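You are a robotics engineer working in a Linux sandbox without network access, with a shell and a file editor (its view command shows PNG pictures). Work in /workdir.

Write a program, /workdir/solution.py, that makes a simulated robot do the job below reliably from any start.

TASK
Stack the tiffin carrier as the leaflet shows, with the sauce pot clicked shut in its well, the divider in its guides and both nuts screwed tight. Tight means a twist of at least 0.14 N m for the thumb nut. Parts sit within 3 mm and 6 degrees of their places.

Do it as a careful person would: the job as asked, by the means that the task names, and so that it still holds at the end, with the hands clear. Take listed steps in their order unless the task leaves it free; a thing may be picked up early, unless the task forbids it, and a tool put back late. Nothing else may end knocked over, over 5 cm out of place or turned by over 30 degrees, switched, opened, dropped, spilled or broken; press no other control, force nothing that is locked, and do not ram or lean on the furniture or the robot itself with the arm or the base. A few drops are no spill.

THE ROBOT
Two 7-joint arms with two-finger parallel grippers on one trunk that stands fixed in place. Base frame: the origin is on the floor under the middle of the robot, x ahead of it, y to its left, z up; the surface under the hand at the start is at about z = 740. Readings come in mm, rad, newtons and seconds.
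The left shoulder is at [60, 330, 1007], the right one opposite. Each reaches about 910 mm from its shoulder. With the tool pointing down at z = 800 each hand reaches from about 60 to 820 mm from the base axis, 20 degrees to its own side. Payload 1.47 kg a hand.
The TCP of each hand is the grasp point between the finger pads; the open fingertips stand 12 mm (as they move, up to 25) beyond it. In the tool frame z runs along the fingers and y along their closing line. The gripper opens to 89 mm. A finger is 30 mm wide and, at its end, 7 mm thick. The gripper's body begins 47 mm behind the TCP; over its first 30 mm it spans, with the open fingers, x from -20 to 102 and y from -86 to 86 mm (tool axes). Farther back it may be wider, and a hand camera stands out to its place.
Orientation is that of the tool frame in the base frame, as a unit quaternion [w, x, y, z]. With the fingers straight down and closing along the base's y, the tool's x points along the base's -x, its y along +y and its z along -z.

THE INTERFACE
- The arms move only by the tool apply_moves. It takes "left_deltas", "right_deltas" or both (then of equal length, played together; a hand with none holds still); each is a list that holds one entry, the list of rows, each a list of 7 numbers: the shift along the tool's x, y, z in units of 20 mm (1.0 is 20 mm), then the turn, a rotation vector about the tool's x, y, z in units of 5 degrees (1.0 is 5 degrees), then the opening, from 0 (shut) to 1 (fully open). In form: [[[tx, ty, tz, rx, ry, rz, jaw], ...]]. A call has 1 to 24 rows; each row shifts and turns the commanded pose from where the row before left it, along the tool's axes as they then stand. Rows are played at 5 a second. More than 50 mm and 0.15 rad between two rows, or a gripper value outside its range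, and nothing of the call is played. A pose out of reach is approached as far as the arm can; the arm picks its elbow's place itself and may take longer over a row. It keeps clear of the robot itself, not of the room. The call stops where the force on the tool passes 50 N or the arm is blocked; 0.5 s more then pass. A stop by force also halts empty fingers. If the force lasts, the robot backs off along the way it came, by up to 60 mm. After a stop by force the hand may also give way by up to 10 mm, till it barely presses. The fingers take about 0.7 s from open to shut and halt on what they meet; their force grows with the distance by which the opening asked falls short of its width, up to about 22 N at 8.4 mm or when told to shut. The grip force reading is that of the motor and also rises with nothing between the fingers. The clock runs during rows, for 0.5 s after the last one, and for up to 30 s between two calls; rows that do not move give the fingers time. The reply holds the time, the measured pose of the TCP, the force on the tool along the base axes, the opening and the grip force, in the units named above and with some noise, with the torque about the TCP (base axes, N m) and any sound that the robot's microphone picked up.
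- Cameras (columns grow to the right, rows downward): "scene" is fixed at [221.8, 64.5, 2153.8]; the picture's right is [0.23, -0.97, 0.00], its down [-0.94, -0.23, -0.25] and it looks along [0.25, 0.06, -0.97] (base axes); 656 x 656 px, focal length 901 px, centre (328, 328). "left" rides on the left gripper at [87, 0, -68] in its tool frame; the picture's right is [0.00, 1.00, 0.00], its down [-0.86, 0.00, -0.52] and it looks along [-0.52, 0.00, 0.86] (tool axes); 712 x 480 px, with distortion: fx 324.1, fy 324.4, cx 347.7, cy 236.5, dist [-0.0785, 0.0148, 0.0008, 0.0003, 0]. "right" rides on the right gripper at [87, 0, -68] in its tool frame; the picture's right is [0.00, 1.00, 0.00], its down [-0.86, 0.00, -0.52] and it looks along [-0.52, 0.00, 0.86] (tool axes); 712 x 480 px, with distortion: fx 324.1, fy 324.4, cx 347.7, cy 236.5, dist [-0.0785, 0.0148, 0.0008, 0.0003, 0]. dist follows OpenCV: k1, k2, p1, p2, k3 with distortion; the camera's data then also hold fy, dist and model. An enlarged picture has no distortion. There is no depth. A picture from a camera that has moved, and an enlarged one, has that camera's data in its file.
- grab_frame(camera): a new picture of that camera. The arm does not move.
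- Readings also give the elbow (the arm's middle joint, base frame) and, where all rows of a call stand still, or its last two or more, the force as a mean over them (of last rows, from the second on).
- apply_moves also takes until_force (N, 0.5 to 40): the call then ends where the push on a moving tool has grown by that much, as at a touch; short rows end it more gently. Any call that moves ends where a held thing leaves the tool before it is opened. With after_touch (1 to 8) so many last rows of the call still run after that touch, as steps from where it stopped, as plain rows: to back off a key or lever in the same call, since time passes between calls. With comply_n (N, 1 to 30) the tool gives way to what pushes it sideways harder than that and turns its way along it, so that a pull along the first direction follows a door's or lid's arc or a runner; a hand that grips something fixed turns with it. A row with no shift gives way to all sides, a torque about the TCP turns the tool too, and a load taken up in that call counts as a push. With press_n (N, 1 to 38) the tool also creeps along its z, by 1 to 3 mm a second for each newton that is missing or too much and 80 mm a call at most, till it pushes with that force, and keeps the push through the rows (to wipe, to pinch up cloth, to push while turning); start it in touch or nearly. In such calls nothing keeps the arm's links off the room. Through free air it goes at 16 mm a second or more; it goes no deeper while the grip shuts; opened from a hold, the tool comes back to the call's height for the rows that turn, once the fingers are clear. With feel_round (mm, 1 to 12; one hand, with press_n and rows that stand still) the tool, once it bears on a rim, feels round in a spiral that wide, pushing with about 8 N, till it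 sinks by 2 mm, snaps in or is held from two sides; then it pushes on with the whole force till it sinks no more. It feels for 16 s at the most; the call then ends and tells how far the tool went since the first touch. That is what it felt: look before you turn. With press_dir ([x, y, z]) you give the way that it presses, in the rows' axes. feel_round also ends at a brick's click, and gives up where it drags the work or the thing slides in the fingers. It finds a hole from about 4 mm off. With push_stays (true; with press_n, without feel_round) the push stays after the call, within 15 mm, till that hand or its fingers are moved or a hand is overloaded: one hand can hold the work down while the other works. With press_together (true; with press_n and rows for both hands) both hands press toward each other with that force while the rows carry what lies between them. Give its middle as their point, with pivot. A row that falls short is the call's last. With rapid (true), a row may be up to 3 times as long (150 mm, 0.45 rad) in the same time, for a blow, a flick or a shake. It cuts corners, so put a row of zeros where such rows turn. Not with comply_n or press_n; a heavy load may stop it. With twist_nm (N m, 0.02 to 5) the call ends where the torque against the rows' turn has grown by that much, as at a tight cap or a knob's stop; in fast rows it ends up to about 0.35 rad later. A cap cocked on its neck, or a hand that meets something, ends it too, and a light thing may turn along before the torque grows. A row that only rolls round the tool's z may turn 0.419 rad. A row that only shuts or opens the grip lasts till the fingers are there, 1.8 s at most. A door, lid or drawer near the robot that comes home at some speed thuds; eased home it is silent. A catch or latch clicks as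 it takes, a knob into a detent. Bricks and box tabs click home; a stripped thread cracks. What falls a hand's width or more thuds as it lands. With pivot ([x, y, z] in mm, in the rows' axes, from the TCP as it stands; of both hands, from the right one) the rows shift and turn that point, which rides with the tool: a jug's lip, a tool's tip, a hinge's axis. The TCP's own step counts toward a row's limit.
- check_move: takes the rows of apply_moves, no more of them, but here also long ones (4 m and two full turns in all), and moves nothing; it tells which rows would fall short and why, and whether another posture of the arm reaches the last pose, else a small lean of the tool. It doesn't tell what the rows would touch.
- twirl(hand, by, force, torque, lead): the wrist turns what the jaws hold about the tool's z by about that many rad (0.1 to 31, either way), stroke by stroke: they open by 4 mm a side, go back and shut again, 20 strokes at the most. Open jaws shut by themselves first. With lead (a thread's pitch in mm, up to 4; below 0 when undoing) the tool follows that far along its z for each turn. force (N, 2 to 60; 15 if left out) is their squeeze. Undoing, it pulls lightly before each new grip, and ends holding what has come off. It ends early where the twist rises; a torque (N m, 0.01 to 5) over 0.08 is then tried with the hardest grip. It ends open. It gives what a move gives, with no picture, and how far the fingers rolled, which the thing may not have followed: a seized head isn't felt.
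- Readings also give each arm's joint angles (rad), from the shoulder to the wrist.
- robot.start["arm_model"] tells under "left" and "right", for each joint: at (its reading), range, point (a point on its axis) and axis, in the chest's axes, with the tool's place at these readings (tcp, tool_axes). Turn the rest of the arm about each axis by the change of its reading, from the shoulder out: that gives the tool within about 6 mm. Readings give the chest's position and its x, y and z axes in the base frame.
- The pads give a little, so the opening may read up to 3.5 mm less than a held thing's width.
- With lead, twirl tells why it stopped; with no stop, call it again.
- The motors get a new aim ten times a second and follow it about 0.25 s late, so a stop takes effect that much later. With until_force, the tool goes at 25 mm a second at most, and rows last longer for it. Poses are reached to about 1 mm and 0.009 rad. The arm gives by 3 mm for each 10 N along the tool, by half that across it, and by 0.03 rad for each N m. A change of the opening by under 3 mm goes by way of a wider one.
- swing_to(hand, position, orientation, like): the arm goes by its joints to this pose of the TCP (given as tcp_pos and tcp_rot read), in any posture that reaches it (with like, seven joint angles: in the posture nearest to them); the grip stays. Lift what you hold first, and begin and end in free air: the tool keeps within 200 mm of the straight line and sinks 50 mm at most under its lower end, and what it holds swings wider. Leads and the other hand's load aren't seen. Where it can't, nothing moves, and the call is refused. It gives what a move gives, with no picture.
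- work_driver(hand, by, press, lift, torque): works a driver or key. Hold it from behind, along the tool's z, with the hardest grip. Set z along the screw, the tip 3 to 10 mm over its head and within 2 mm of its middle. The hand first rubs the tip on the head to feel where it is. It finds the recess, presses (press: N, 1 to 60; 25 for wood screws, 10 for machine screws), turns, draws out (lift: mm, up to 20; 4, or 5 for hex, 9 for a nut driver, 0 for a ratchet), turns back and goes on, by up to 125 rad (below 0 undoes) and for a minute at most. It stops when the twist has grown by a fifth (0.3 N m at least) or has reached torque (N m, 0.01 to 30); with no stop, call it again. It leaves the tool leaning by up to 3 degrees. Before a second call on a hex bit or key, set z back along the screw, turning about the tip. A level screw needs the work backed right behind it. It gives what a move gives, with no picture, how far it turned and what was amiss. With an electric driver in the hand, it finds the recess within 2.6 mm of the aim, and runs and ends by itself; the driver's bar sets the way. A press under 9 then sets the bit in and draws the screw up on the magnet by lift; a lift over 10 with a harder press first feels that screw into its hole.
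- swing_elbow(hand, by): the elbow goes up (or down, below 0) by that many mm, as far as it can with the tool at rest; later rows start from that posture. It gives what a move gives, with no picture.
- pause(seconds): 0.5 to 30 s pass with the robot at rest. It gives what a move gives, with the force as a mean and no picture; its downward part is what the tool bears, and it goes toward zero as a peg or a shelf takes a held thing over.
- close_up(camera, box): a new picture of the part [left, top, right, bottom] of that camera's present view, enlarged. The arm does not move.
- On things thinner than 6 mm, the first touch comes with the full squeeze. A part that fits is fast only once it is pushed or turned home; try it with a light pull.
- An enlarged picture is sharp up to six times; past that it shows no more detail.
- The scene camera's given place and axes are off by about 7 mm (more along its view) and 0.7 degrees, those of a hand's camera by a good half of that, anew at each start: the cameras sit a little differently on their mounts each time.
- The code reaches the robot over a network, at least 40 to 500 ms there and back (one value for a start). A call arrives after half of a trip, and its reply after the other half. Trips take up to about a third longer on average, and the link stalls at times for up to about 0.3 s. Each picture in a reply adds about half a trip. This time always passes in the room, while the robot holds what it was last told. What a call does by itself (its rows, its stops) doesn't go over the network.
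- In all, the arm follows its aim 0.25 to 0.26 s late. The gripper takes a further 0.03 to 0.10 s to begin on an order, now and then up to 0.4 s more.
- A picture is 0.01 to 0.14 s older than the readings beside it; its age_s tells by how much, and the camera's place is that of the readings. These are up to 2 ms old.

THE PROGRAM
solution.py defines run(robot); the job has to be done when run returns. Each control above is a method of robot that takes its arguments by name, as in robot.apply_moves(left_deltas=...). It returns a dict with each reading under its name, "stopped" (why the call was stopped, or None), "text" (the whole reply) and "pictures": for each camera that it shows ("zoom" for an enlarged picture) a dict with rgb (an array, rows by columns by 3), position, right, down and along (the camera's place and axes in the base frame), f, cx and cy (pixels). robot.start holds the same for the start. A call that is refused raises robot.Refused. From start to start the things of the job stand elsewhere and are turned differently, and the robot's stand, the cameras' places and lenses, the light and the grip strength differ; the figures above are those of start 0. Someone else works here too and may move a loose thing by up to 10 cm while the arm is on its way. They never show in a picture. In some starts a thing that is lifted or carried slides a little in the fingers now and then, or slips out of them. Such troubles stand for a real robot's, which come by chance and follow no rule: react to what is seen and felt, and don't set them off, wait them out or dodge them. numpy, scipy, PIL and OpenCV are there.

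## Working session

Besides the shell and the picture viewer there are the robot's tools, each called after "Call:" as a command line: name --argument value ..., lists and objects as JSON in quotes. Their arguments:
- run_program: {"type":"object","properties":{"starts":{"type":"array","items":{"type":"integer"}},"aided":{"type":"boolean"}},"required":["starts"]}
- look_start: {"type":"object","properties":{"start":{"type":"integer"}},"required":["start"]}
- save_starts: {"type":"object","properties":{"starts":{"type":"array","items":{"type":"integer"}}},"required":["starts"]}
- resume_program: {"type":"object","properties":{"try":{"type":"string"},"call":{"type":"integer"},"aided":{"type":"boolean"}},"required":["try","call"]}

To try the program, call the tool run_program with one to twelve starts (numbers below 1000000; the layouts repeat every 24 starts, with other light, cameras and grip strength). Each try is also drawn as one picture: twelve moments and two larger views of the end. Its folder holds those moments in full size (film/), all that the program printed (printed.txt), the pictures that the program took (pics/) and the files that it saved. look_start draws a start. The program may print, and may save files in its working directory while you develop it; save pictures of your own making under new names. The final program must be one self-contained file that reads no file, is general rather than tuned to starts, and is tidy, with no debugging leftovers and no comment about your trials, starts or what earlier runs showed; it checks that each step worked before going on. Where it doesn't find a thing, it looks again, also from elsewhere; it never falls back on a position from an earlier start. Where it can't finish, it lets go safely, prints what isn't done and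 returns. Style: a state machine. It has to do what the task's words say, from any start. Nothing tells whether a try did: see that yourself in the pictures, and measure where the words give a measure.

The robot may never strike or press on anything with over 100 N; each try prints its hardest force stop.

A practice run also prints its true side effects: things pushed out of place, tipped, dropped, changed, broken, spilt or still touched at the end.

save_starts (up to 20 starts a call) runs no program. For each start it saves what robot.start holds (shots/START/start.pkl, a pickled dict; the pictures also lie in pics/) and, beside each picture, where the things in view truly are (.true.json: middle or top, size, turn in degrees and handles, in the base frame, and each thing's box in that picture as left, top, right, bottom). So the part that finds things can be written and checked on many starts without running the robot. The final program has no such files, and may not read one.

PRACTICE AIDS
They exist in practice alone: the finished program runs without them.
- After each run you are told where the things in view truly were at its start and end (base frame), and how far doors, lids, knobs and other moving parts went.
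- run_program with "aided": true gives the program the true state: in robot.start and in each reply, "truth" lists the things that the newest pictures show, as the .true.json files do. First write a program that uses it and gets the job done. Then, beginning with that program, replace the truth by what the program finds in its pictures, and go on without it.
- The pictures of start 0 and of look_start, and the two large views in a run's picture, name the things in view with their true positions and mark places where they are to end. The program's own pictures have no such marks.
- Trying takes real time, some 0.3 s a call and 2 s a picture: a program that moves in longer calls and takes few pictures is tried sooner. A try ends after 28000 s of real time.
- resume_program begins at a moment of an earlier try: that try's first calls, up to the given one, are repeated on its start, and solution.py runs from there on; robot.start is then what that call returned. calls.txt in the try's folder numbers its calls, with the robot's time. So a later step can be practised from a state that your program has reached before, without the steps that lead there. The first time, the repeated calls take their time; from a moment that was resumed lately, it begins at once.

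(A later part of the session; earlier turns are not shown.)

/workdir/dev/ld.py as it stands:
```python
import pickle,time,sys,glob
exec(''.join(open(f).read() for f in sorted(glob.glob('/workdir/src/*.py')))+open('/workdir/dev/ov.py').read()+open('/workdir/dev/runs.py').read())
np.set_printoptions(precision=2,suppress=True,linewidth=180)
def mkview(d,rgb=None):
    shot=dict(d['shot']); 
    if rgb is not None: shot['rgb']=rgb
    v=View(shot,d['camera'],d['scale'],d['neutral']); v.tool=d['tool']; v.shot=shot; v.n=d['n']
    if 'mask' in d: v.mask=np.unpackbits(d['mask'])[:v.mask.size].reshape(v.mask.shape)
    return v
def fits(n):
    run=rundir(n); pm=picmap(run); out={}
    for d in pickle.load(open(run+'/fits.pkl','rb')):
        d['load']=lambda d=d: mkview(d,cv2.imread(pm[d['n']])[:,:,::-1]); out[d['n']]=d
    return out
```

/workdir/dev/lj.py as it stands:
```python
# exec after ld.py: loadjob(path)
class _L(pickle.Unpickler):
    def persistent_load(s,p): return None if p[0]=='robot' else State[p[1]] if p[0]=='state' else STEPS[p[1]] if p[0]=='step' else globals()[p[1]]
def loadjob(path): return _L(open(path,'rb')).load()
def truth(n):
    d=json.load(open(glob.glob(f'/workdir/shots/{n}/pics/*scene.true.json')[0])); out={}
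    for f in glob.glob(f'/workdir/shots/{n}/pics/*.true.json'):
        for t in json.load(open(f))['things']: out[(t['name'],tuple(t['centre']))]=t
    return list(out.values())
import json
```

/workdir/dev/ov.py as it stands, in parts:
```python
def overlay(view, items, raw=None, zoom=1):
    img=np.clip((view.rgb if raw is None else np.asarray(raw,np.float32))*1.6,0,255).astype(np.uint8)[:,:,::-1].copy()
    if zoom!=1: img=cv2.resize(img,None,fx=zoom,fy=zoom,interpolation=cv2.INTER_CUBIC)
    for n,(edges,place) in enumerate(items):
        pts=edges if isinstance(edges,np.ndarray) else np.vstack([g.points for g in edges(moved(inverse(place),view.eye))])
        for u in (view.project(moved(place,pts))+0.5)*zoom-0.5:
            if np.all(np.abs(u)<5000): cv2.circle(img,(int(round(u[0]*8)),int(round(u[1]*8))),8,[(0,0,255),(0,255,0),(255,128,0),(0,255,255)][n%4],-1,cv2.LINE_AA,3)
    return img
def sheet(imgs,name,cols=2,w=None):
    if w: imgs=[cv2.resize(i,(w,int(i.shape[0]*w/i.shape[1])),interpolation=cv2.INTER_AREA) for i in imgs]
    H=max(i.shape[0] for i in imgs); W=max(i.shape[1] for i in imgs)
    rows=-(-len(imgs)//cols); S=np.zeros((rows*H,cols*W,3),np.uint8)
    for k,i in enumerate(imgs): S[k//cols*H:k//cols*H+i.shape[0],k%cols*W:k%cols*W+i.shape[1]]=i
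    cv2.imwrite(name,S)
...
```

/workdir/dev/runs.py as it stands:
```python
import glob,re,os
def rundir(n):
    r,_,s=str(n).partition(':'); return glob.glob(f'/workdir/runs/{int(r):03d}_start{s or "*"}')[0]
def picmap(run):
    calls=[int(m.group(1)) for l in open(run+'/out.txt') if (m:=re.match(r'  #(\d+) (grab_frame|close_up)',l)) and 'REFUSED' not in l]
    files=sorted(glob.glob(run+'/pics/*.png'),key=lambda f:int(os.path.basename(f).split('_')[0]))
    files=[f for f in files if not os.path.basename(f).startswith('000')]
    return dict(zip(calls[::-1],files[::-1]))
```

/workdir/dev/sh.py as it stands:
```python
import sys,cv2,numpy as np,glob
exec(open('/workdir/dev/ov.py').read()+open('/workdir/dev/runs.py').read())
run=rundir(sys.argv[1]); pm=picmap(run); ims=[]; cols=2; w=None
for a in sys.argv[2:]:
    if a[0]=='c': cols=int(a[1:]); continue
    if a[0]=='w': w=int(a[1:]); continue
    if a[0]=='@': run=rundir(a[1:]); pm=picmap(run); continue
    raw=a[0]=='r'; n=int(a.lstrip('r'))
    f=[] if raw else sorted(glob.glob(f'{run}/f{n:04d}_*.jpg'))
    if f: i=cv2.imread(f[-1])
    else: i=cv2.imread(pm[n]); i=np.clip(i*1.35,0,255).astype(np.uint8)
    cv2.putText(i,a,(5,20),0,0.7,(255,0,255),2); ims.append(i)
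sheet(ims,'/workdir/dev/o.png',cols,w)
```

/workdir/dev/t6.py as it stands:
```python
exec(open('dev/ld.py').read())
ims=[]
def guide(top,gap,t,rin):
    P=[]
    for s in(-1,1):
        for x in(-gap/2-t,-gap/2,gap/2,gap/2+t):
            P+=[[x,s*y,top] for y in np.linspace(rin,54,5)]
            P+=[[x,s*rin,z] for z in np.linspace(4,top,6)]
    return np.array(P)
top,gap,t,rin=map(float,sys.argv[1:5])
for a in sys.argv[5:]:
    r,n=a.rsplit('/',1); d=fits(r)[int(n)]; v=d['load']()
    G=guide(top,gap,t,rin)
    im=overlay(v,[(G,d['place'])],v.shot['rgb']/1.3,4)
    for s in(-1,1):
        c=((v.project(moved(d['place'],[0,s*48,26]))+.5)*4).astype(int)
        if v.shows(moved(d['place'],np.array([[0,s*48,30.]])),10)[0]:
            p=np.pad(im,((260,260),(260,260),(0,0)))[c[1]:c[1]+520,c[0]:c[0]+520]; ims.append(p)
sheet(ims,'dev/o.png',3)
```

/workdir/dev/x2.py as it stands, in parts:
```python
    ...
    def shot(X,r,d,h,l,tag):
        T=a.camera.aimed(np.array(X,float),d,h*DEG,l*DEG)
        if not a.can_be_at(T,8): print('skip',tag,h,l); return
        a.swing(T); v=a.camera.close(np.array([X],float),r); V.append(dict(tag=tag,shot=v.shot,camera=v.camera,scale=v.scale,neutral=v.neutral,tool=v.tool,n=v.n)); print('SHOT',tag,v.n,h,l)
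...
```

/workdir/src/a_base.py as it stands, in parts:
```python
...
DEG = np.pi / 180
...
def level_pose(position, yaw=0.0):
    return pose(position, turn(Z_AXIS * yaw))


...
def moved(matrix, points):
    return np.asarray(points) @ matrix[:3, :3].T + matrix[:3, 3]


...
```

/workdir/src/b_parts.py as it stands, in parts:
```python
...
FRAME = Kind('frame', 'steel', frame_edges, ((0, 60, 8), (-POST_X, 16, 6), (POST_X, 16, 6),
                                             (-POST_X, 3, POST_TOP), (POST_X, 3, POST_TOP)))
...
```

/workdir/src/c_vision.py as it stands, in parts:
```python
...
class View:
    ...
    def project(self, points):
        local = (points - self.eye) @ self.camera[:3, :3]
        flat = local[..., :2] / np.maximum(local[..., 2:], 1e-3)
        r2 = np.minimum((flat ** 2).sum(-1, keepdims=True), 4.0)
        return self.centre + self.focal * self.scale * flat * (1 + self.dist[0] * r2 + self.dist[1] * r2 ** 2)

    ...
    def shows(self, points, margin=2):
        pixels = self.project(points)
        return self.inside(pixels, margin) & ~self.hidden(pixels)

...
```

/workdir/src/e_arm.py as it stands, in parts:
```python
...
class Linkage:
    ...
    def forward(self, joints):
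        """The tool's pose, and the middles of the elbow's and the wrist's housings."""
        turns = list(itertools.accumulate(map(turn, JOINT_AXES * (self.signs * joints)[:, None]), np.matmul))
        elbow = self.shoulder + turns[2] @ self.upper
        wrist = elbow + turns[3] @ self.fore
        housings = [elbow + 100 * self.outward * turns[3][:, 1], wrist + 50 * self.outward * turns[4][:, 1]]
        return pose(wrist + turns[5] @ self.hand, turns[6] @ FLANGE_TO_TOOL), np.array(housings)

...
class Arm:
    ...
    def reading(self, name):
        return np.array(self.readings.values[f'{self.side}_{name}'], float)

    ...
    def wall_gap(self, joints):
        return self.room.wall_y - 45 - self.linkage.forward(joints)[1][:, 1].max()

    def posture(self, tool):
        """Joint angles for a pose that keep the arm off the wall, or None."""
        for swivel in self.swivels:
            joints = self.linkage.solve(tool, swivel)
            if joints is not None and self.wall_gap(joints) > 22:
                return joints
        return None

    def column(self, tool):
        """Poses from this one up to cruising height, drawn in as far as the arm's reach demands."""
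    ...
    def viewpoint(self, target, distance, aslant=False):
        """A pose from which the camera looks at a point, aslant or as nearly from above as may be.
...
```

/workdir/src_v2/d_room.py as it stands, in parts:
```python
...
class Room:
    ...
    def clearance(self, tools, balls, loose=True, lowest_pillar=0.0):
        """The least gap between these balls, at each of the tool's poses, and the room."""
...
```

View /workdir/dev/o.png

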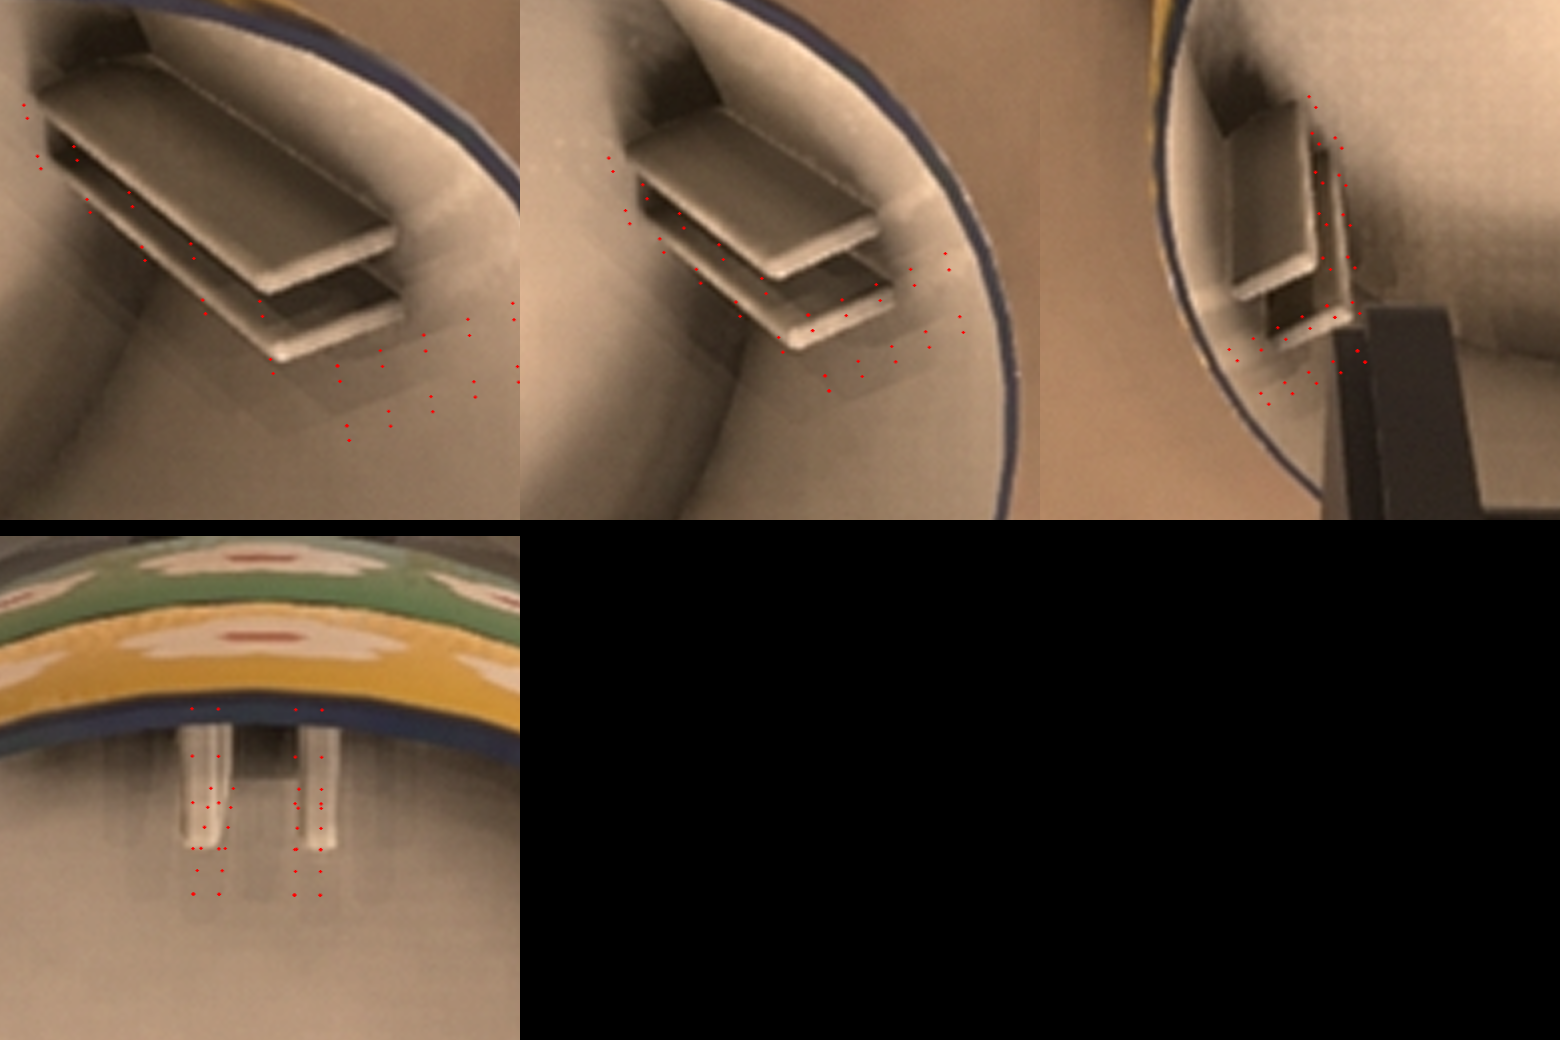

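```bash
cd /workdir; python3 dev/t6.py 34 4.6 2 45 15:3/312 15:3/307 15:3/517 15:3/482; sed -n 340,432p runs/015_start8/out.txt | grep -v -E "grab_frame|close_up|pause" | cut -c1-210
```

```text
 FIT measure tin_edges #234 at [754.85 385.93 740.  ] yaw 174.4 tilt 0.0 moved [0.74 0.   0.  ] [ 0.    0.   -0.24] agree 0.93
  #235 367s apply2 l [723.2, 342.1, 823.1] w23.0 F[-0.2, 0.7, -1.2] M[0.01, 0.02, 0.0]  
  #236 370s apply7 l [723.2, 341.7, 789.4] w23.0 F[-0.6, 0.6, -0.4] M[0.0, 0.0, 0.0] {'until_force': 6} 
  #237 371s apply2 l [723.1, 341.6, 789.2] w4.9 F[-0.28, 0.07, -0.16] M[0.03, -0.02, 0.03]  
 FIT take_hold tin_edges #239 at [754.18 385.04 740.  ] yaw 174.5 tilt 0.0 moved [-0.68 -0.89  0.  ] [0.   0.   0.06] agree 0.92
 FIT read_hold tin_edges #239 at [754.32 385.34 739.66] yaw 174.4 tilt 0.2 moved [ 0.14  0.3  -0.34] [ 0.16  0.02 -0.1 ] agree 0.99
  #240 374s apply4 l [722.9, 341.9, 813.3] w4.9 F[-0.1, 0.1, -1.4] M[-0.05, 0.02, -0.01]  
== state_align step 3 call 240 real 532
  #241 377s apply9 l [706.0, 341.4, 1024.7] w4.9 F[-1.2, -0.2, -0.7] M[-0.06, 0.06, -0.02]  
  #242 379s swing l [675.9, 121.3, 1024.9] w4.3 F[0.4, -0.1, -0.6] M[0.06, 0.1, 0.02]  
  #243 381s apply2 l [689.1, 116.6, 987.1] w4.3 F[0.1, 0.6, -2.3] M[0.05, 0.06, -0.01]  
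 FIT read_hold tin_edges #245 at [734.69  87.72 935.52] yaw 86.8 tilt 2.1 moved [ 0.31  0.18 -2.63] [-1.33 -1.92 -0.4 ] agree 0.84
 FIT state_align posts #246 at [633.97 153.04 740.  ] yaw 87.1 tilt 0.0 moved [0.45 0.09 0.  ] [0.   0.   0.02] agree 0.93
 FIT state_align tin_edges #246 at [634.58 153.63 748.  ] yaw 86.8 tilt 0.0 moved [0.36 1.43 0.  ] [0.   0.   0.19] agree 0.87
  #247 385s apply5 l [589.3, 182.2, 989.7] w4.3 F[0.2, -0.5, -1.2] M[0.03, 0.04, 0.0]  
== state_enter step 3 call 247 real 550
  #248 387s apply4 l [590.1, 182.8, 946.9] w4.3 F[0.4, 0.5, -1.2] M[0.06, 0.07, -0.03]  
 FIT read_hold tin_edges #250 at [635.04 152.45 893.75] yaw 86.9 tilt 0.6 moved [ 0.52 -0.18 -0.48] [-0.43  0.39 -0.14] agree 0.81
  #251 389s apply1 l [590.1, 183.1, 943.5] w4.3 F[-1.0, 0.3, -1.5] M[0.01, 0.07, 0.01]  
  #252 392s apply11 l [589.9, 182.6, 939.6] w4.3 F[-0.5, 0.8, 0.5] M[0.08, 0.01, 0.05] {'until_force': 4, 'comply_n': 2} stopped in row 7: TOUCH 
  #253 397s apply24 l [590.1, 182.7, 939.6] w4.3 F[0.1, -0.1, -0.4] M[0.14, -0.04, -0.02] {'press_n': 2} 
 FIT read_hold tin_edges #255 at [635.41 152.79 886.53] yaw 87.0 tilt 0.6 moved [ 0.41 -0.09  0.11] [-0.41  0.1   0.01] agree 0.89
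entered 0.25798159940200094 tilt 0.44475143930286376
!! TROUBLE state_enter the yellow tin does not find its way in
ENTER: the yellow tin does not find its way in
== state_recover step 3 call 255 real 572
  #256 402s apply10 l [590.2, 183.5, 983.7] w4.3 F[0.3, 0.5, -1.1] M[-0.02, 0.09, 0.01] {'until_force': 10, 'comply_n': 2} 
  #257 403s apply2 l [590.1, 183.8, 1024.8] w4.3 F[0.5, -0.2, -2.2] M[0.04, 0.06, 0.02]  
== state_align step 3 call 257 real 578
!! TROUBLE state_align the hand cannot bring the yellow tin to its seat
ALIGN: the hand cannot bring the yellow tin to its seat
== state_recover step 3 call 257 real 578
== state_align step 3 call 258 real 580
!! TROUBLE state_align the hand cannot bring the yellow tin to its seat
ALIGN: the hand cannot bring the yellow tin to its seat
== state_recover step 3 call 258 real 580
== state_set_down step 3 call 258 real 580
  #259 407s swing l [668.2, 337.3, 1025.2] w4.3 F[-0.6, -0.7, -1.3] M[-0.05, 0.08, 0.03]  
  #260 409s apply7 l [668.6, 336.6, 852.7] w3.4 F[-0.2, -0.9, 0.1] M[0.01, 0.03, -0.01]  
!! TROUBLE state_set_down the yellow tin has left the fingers
SET_DOWN: the yellow tin has left the fingers
== state_recover step 3 call 262 real 588
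  #263 412s apply2 l [668.4, 336.6, 852.6] w7.8 F[-0.2, 0.05, -0.08] M[0.02, 0.01, 0.01]  
  #264 414s apply7 l [667.3, 336.9, 1024.8] w7.8 F[-0.1, -0.1, -0.4] M[0.0, 0.0, 0.01]  
== state_find_carrier step 3 call 264 real 591
  #265 416s apply2 l [667.4, 336.7, 1024.9] w88.4 F[-0.03, -0.1, 0.0] M[0.0, -0.03, -0.02]  
  #266 418s swing l [603.0, 163.2, 1025.0] w88.4 F[-0.5, -0.4, -0.4] M[-0.01, 0.01, 0.0]  
  #267 419s apply1 l [603.1, 163.1, 1014.0] w88.4 F[0.0, -0.1, 0.3] M[0.02, 0.02, 0.0]  
 FIT measure carrier_edges #270 at [633.59 152.54 740.  ] yaw 87.0 tilt 0.0 moved [-0.91  0.04  0.  ] [0.   0.   1.02] agree 0.86
== state_find_part step 3 call 270 real 601
  #271 424s apply1 l [603.2, 163.8, 1025.5] w88.4 F[0.9, 0.4, -0.3] M[-0.04, 0.02, 0.01]  
  #272 426s swing l [688.6, 330.7, 1025.2] w88.4 F[0.9, 0.3, 0.1] M[-0.04, -0.02, 0.02]  
  #273 427s apply1 l [688.2, 330.6, 1008.1] w88.4 F[0.6, 0.7, -0.2] M[0.03, 0.0, 0.0]  
 SPOT #275 yellow tin: [702. 383.]
  #276 430s apply1 l [688.5, 329.8, 1026.1] w88.4 F[0.8, -0.2, 0.3] M[0.02, -0.02, 0.01]  
  #277 432s swing l [751.1, 343.7, 1025.7] w88.4 F[-0.2, 0.1, 0.6] M[0.03, 0.01, 0.01]  
  #278 433s apply1 l [757.0, 344.9, 1008.0] w88.4 F[0.3, 0.0, 0.5] M[0.01, 0.01, 0.0]  
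 FIT measure tin_edges #281 at [702.12 382.42 740.  ] yaw 176.0 tilt 0.0 moved [ 0.62 -0.58  0.  ] [0.   0.   0.04] agree 0.99
== state_pick step 3 call 281 real 617
 PICK left lean 0 skew 0 at [725.96 333.63 788.95] heading 26 gap 72.9 relay None
  #282 437s apply2 l [756.9, 344.9, 1008.2] w23.2 F[0.25, 0.18, -0.04] M[0.02, 0.0, 0.0]  
  #283 438s apply1 l [751.0, 345.2, 1025.0] w23.2 F[-0.4, -0.2, 0.4] M[0.02, 0.02, 0.03]  
  #284 440s swing l [707.9, 333.5, 1024.7] w23.2 F[-0.4, -0.2, 0.5] M[0.0, -0.01, 0.01]  
  #285 442s apply8 l [726.1, 332.9, 844.2] w23.2 F[0.7, -0.5, -0.6] M[0.04, -0.03, -0.01]  
 FIT measure tin_edges #287 at [703.44 384.86 740.  ] yaw 173.4 tilt 0.0 moved [1.32 2.44 0.  ] [ 0.    0.   -2.64] agree 0.10
!! TROUBLE state_pick the yellow tin is no longer where it was
PICK: the yellow tin is no longer where it was
== state_recover step 3 call 287 real 625
  #288 446s apply2 l [725.9, 333.2, 843.8] w31.2 F[-0.04, 0.08, 0.22] M[0.01, -0.02, -0.01]  
```

View /workdir/dev/o.png

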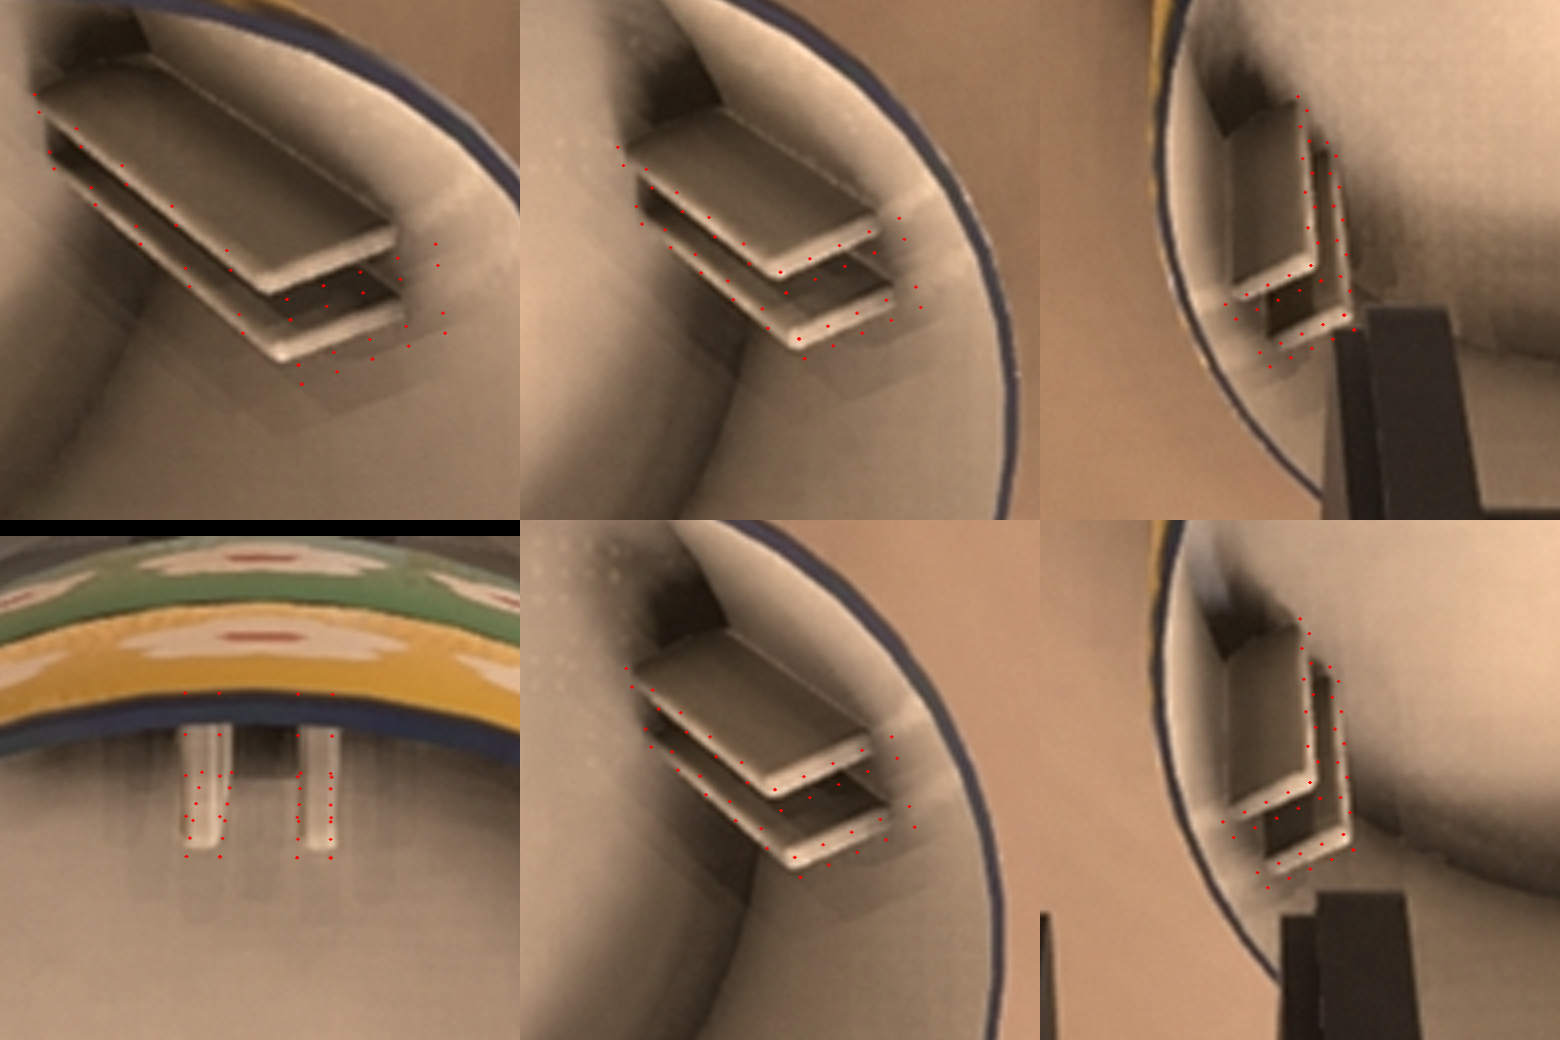

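```bash
cd /workdir; python3 dev/sh.py 15:8 239 245 250 255 c2 w800
```

```text
(no output)
```

View /workdir/dev/o.png

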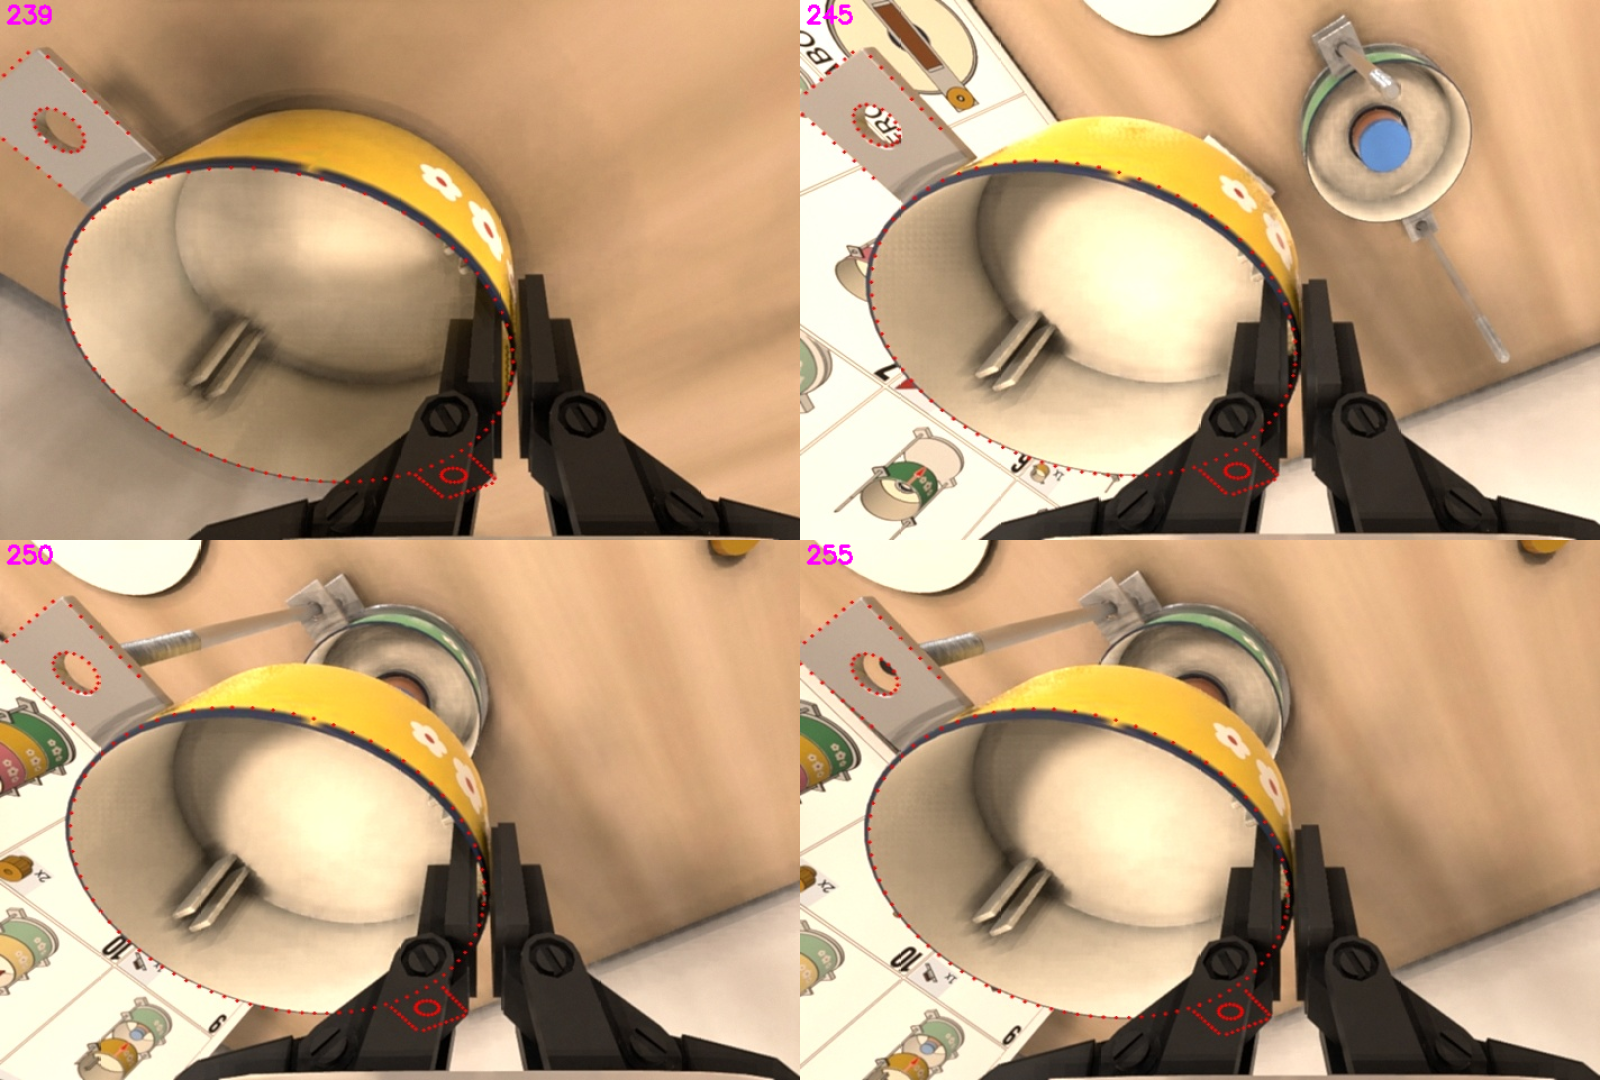

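```bash
cd /workdir; sed -n 535,636p runs/015_start8/out.txt | grep -v -E "grab_frame|close_up|pause|^[A-Z]*:" | cut -c1-175; sed -n 1205,1222p runs/015_start6/out.txt | cut -c1-200
```

```text
  #361 552s apply1 l [492.7, 78.1, 1024.6] w88.6 F[0.6, 0.7, 0.4] M[-0.01, -0.01, -0.01]  
  #362 556s swing l [726.1, 135.5, 1024.8] w88.6 F[0.5, -1.0, -0.1] M[0.0, 0.0, -0.02]  
  #363 557s apply1 l [725.9, 134.7, 1018.3] w88.6 F[0.7, -0.2, 0.3] M[-0.02, 0.03, -0.01]  
 FIT measure divider_edges #366 at [754.61 126.54 744.  ] yaw 104.1 tilt 0.0 moved [-2.7   1.28  0.  ] [0.   0.   0.07] agree 0.93
== state_pick step 4 call 366 real 775
 PICK left lean 10 skew 0 at [754.6  126.58 788.07] heading -76 gap 4.2 relay None
  #367 561s apply2 l [725.9, 134.8, 1018.4] w20.7 F[-0.18, -0.13, -0.01] M[0.01, -0.02, -0.03]  
  #368 562s apply1 l [725.6, 134.7, 1025.0] w20.7 F[-0.1, -1.0, 0.1] M[0.02, 0.0, 0.04]  
  #369 564s swing l [707.7, 148.1, 1024.8] w20.7 F[-0.4, -0.4, 0.3] M[0.03, 0.01, 0.02]  
  #370 566s apply8 l [751.6, 136.7, 842.4] w20.7 F[0.5, 0.1, -0.6] M[0.02, 0.0, 0.01]  
 FIT measure divider_edges #372 at [754.57 126.7  744.  ] yaw 104.2 tilt 0.0 moved [-0.04  0.16  0.  ] [0.   0.   0.13] agree 0.94
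  #373 569s apply2 l [752.7, 132.7, 821.7] w20.7 F[-0.3, -0.7, -0.1] M[0.01, 0.0, -0.02]  
  #374 571s apply7 l [754.1, 126.6, 787.9] w20.7 F[-0.4, -0.3, -0.8] M[-0.04, -0.03, -0.01] {'until_force': 6} 
  #375 573s apply2 l [754.0, 126.7, 788.0] w2.7 F[0.13, 0.45, -0.1] M[0.02, -0.01, 0.02]  
 FIT take_hold divider_edges #377 at [754.27 126.61 744.  ] yaw 103.6 tilt 0.0 moved [-0.3  -0.09  0.  ] [ 0.    0.   -0.62] agree 0.80
 FIT read_hold divider_edges #377 at [754.21 126.66 743.21] yaw 103.6 tilt 0.4 moved [-0.05  0.05 -0.79] [0.02 0.41 0.01] agree 0.80
  #378 576s apply4 l [754.9, 127.1, 813.7] w2.7 F[1.0, 0.2, -0.2] M[-0.04, -0.01, 0.02]  
== state_align step 4 call 378 real 794
  #379 579s apply9 l [705.2, 141.7, 1025.3] w2.7 F[0.4, -0.1, 0.5] M[-0.01, -0.04, 0.01]  
  #380 582s swing l [587.1, 93.1, 1024.7] w2.7 F[-0.8, -0.3, 0.5] M[0.01, -0.01, 0.0]  
  #381 583s apply2 l [587.5, 93.8, 982.3] w2.7 F[-0.1, 0.1, 0.5] M[0.04, 0.0, 0.0]  
 FIT read_hold divider_edges #383 at [587.35  94.17 936.32] yaw 177.2 tilt 1.4 moved [-0.13  0.39 -0.98] [-0.72  0.78  0.14] agree 0.67
 FIT read_hold divider_edges #383 at [580.56  93.91 944.16] yaw 176.7 tilt 10.2 moved [-6.92  0.13  6.85] [  0.75 -10.59  -0.25] agree 0.80
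 FIT state_align tin_edges #384 at [635.12 151.7  789.  ] yaw 87.1 tilt 0.0 moved [0.02 0.19 0.  ] [0.   0.   0.07] agree 0.86
  #385 587s apply4 l [635.2, 150.5, 976.2] w2.7 F[-0.2, -0.6, 1.0] M[0.01, 0.0, 0.01]  
== state_enter step 4 call 385 real 810
  #386 589s apply8 l [635.2, 151.4, 874.3] w2.7 F[-0.4, -0.1, 0.6] M[-0.03, 0.01, 0.05]  
 FIT read_hold divider_edges #388 at [635.9  151.39 836.14] yaw 177.2 tilt 0.6 moved [ 0.54 -0.32 -0.01] [ 0.56 -0.44 -0.06] agree 0.92
  #389 592s apply1 l [635.1, 151.4, 870.7] w2.7 F[-0.3, -1.1, 0.1] M[0.01, 0.0, -0.02]  
  #390 594s apply12 l [635.2, 151.5, 868.0] w2.7 F[-0.5, 0.2, 0.8] M[0.01, -0.08, 0.02] {'until_force': 4, 'comply_n': 2} stopped in row 6: TOUCH 
  #391 599s apply24 l [636.1, 150.7, 866.0] w2.7 F[-2.1, -1.3, 0.8] M[0.01, -0.01, -0.03] {'press_n': 2} 
 FIT read_hold divider_edges #393 at [637.19 151.3  827.73] yaw 177.1 tilt 0.8 moved [0.59 0.06 0.08] [ 0.02 -1.54 -0.14] agree 0.80
entered -0.48380460609871534 tilt 1.1841737399454904
!! TROUBLE state_enter the divider does not find its way in
== state_recover step 4 call 393 real 834
  #394 607s apply24 l [637.5, 150.0, 984.8] w2.7 F[-0.1, -0.7, 0.0] M[-0.01, 0.01, 0.01] {'until_force': 10, 'comply_n': 2} 
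  #395 608s apply2 l [637.5, 150.5, 1025.4] w2.7 F[0.3, 0.6, -0.1] M[0.02, -0.02, -0.01]  
== state_align step 4 call 395 real 842
  #396 610s swing l [545.0, 214.1, 1025.2] w2.7 F[0.0, -0.2, 0.2] M[0.03, 0.03, -0.02]  
  #397 611s apply2 l [545.1, 213.9, 975.7] w2.7 F[-0.6, -0.2, 0.1] M[0.01, -0.05, 0.04]  
 FIT read_hold divider_edges #399 at [546.97 214.39 938.06] yaw 176.8 tilt 0.3 moved [-0.08 -0.12  0.3 ] [ 0.17 -0.51 -0.01] agree 0.80
 FIT state_align tin_edges #400 at [637.48 150.97 789.  ] yaw 86.3 tilt 0.0 moved [ 2.39 -0.53  0.  ] [ 0.    0.   -0.77] agree 0.82
  #401 615s apply5 l [635.4, 152.1, 975.0] w2.7 F[-0.5, 0.4, -0.9] M[0.0, -0.05, -0.02]  
== state_enter step 4 call 401 real 853
  #402 618s apply8 l [635.8, 150.2, 874.7] w2.7 F[0.7, -0.3, -0.4] M[-0.02, -0.02, 0.01]  
 FIT read_hold divider_edges #404 at [637.45 150.26 835.46] yaw 176.5 tilt 0.8 moved [-0.04 -0.39 -0.79] [0.55 0.37 0.05] agree 0.92
  #405 620s apply1 l [636.1, 150.2, 871.9] w2.7 F[-0.4, -0.4, 0.0] M[0.02, 0.0, -0.01]  
  #406 623s apply12 l [635.8, 150.3, 865.2] w2.7 F[-1.7, 0.5, -0.7] M[-0.01, 0.01, 0.0] {'until_force': 4, 'comply_n': 2} stopped in row 9: TOUCH 
  #407 628s apply24 l [639.5, 149.9, 857.4] w2.7 F[-1.0, 0.1, 0.1] M[0.0, 0.07, -0.07] {'press_n': 2} 
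 FIT read_hold divider_edges #409 at [641.   149.98 818.17] yaw 176.6 tilt 0.8 moved [-0.03 -0.55 -0.08] [ 0.89 -0.33  0.  ] agree 1.00
entered -9.952829905178532 tilt 0.18469807018368667
  #410 631s apply7 l [638.9, 150.1, 856.4] w2.7 F[0.1, -0.1, -0.4] M[-0.01, -0.07, 0.03] {'until_force': 6, 'comply_n': 2} stopped in row 4: TOUCH 
slid 25.056930383800136
  #411 637s apply24 l [639.8, 149.7, 856.2] w2.7 F[-1.3, -1.3, 0.2] M[-0.05, 0.04, -0.01] {'press_n': 2} 
  #412 638s apply6 l [639.4, 150.5, 855.9] w2.7 F[-0.4, -0.8, 1.2] M[-0.01, 0.04, -0.04] {'until_force': 6, 'comply_n': 2} stopped in row 3: TOUCH 
slid 24.552747733728893
  #413 644s apply24 l [640.0, 149.8, 856.2] w2.7 F[0.1, -0.4, 0.0] M[-0.03, 0.04, 0.0] {'press_n': 2} 
  #414 645s apply6 l [639.8, 150.3, 856.0] w2.7 F[0.2, 0.1, 1.4] M[-0.02, -0.09, 0.0] {'until_force': 6, 'comply_n': 2} stopped in row 3: TOUCH 
slid 24.65676585665176
  #415 650s apply24 l [640.3, 149.6, 856.1] w2.7 F[-0.6, -0.6, -0.4] M[-0.03, 0.08, -0.02] {'press_n': 2} 
!! TROUBLE state_enter the divider sticks on its way down
== state_recover step 4 call 415 real 945
  #417 657s apply24 l [639.3, 150.1, 974.9] w2.7 F[-0.2, -0.1, 0.3] M[-0.01, 0.02, 0.04] {'until_force': 10, 'comply_n': 2} 
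  #418 658s apply2 l [639.3, 150.7, 984.2] w2.7 F[0.4, -0.1, 0.7] M[0.01, 0.03, 0.03] {'until_force': 10, 'comply_n': 2} 
  #419 660s apply2 l [639.5, 150.6, 1025.8] w2.7 F[0.1, 0.1, -0.4] M[0.05, 0.01, -0.02]  
== state_align step 4 call 419 real 958
  #420 662s swing l [545.7, 214.7, 1025.7] w2.7 F[0.4, 0.4, -0.2] M[0.0, 0.02, -0.01]  
  #421 663s apply2 l [545.7, 213.7, 976.9] w2.7 F[0.4, -0.4, 0.8] M[0.02, -0.03, 0.03]  
 FIT read_hold divider_edges #423 at [547.01 214.42 938.13] yaw 177.2 tilt 0.7 moved [0.03 0.24 0.17] [-0.44  0.06  0.06] agree 0.97
 FIT state_align tin_edges #424 at [634.76 150.78 789.  ] yaw 85.5 tilt 0.0 moved [-0.34 -0.73  0.  ] [ 0.    0.   -1.54] agree 0.28
!! TROUBLE state_align the yellow tin is not where it was
== state_find_carrier step 4 call 424 real 966
  #425 666s apply2 l [544.8, 213.8, 1024.9] w2.7 F[-0.4, 0.4, 0.7] M[0.01, 0.03, 0.01]  
  #426 668s swing l [612.7, 335.7, 1025.0] w2.7 F[0.4, -0.6, 1.9] M[0.01, 0.02, 0.01]  
  #872 1159s apply1 l [590.7, 84.7, 934.3] w37.4 F[-0.1, -0.2, 0.7] M[0.0, 0.01, 0.01] {'until_force': 5} 
  #873 1219s twirl l [590.4, 84.1, 932.6] w37.4 F[-0.11, -0.13, -0.29] M[0.01, 0.01, 0.03] {'by': 25.0, 'force': 15, 'torque': 0.22, 'lead': 1.0} fingers rolled: 16.057 | strokes: 6
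  #874 1220s pause l [590.4, 84.1, 932.6] w37.4 F[0.05, 0.05, 0.34] M[-0.02, 0.01, 0.04]  
  #875 close_up [235, 247, 431, 379]
 FIT find_nut nut_edges #875 at [590.14  84.18 900.02] yaw 0.0 tilt 0.0 moved [-0.26  0.08 -1.41] [0. 0. 0.] agree 0.98
nut height 0.8217755506811955 None
  #876 1221s apply1 l [590.4, 84.3, 931.5] w37.4 F[0.3, 0.0, 0.5] M[0.02, 0.0, 0.03] {'until_force': 5} 
  #877 1244s twirl l [589.7, 83.8, 930.6] w37.4 F[0.02, 0.34, -0.11] M[0.01, -0.03, -0.02] {'by': 25.0, 'force': 15, 'torque': 0.22, 'lead': 1.0} fingers rolled: 2.356 | strokes: 3 | stopped: the twis
  #878 1245s pause l [589.7, 83.9, 930.6] w37.4 F[-0.14, -0.03, 0.11] M[-0.02, -0.03, 0.04]  
  #879 close_up [233, 249, 432, 382]
 FIT find_nut nut_edges #879 at [590.03  85.41 899.68] yaw 0.0 tilt 0.0 moved [ 0.33  1.61 -1.76] [0. 0. 0.] agree 1.00
nut height 0.4776158362209344 the twist at the wrist rose to the torque asked for
  #880 1247s apply4 l [590.4, 83.5, 975.1] w37.4 F[-0.6, -0.4, -0.1] M[-0.01, -0.04, 0.02]  
== state_find_carrier step 9 call 880 real 1812
  #881 1248s apply2 l [588.9, 83.3, 1025.7] w37.4 F[0.7, -0.4, 0.0] M[0.0, 0.02, 0.03]  
  #882 1250s apply2 l [589.1, 83.3, 1025.6] w89.0 F[-0.2, 0.09, 0.15] M[-0.02, 0.01, -0.01]  
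!! TROUBLE state_find_carrier the left arm has no clear way to [ 558.  173. 1025.]
FIND_CARRIER: the left arm has no clear way to [ 558.  173. 1025.]
```

```bash
cd /workdir; ls runs/015_start6/s8[5-9]*.pkl; cat > dev/t7.py <<'E'
exec(open('dev/ld.py').read()); exec(open('dev/lj.py').read())
job=loadjob('runs/015_start6/s882.pkl'); a=job.left
q=a.reading('joint angles'); print(q, a.linkage.low, a.linkage.high, job.room.wall_y)
g=a.viewpoint(job.sighted[FRAME][0],380); top=a.column(g)[-1]; e=a.posture(top); print(e, top[:3,3])
for s in np.linspace(0,1,9):
    qq=q+s*(e-q); t=a.linkage.forward(qq)[0]; print(t[:3,3], round(job.room.clearance([t],a.balls)), round(a.wall_gap(qq)))
print(a.posture(a.tool))
E
python3 dev/t7.py; cat > dev/t8.py <<'E'
exec(open('dev/ld.py').read())
F=fits('15:8'); fr=F[246]['place']
fr=level_pose([633.97,153.04,740],87.1*DEG)
ims=[]
for n in(246,250):
    v=F[n]['load']()
    P=np.array([[x,y,z] for x in(-69,69) for y in (0,) for z in(140,145,150,155,160,165,170,175,180,184)])
    im=overlay(v,[(P,fr)],v.shot['rgb']/1.3,3)
    for x in(-69,69):
        p=moved(fr,np.array([[x,0,160.]]))
        if v.shows(p,10)[0]:
            c=((v.project(p[0])+.5)*3).astype(int); ims.append(np.pad(im,((260,260),(260,260),(0,0)))[c[1]:c[1]+520,c[0]:c[0]+520])
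sheet(ims,'dev/o.png',3)
E
python3 dev/t8.py
```

```text
runs/015_start6/s853.pkl
runs/015_start6/s860.pkl
runs/015_start6/s868.pkl
runs/015_start6/s880.pkl
runs/015_start6/s882.pkl
runs/015_start6/s884.pkl
runs/015_start6/s886.pkl
runs/015_start6/s888.pkl
runs/015_start6/s890.pkl
runs/015_start6/s892.pkl
runs/015_start6/s894.pkl
runs/015_start6/s896.pkl
runs/015_start6/s898.pkl
[ 0.14  0.42  0.4   1.35 -0.17  1.42 -1.53] [-3.05 -2.02 -3.05 -0.05 -3.05 -1.66 -3.05] [3.05 2.06 3.05 3.16 3.05 3.11 3.05] 492.0
[ 2.19  0.5  -2.    2.24  0.8   0.68 -0.58] [ 557.73  172.79 1025.  ]
[ 589.22   82.36 1025.47] 81 74
[572.8   66.95 966.53] 43 100
[559.42  64.99 924.36] 8 124
[552.22  72.73 901.24] -6 147
[551.53  86.37 897.92] -6 165
[555.23 103.19 913.3 ] -6 177
[559.69 122.36 943.97] -1 179
[561.27 144.9  983.98] 36 172
[ 557.72  172.75 1024.98] 78 153
[ 1.11  0.57 -0.97  1.33  0.45  1.49 -1.9 ]
```

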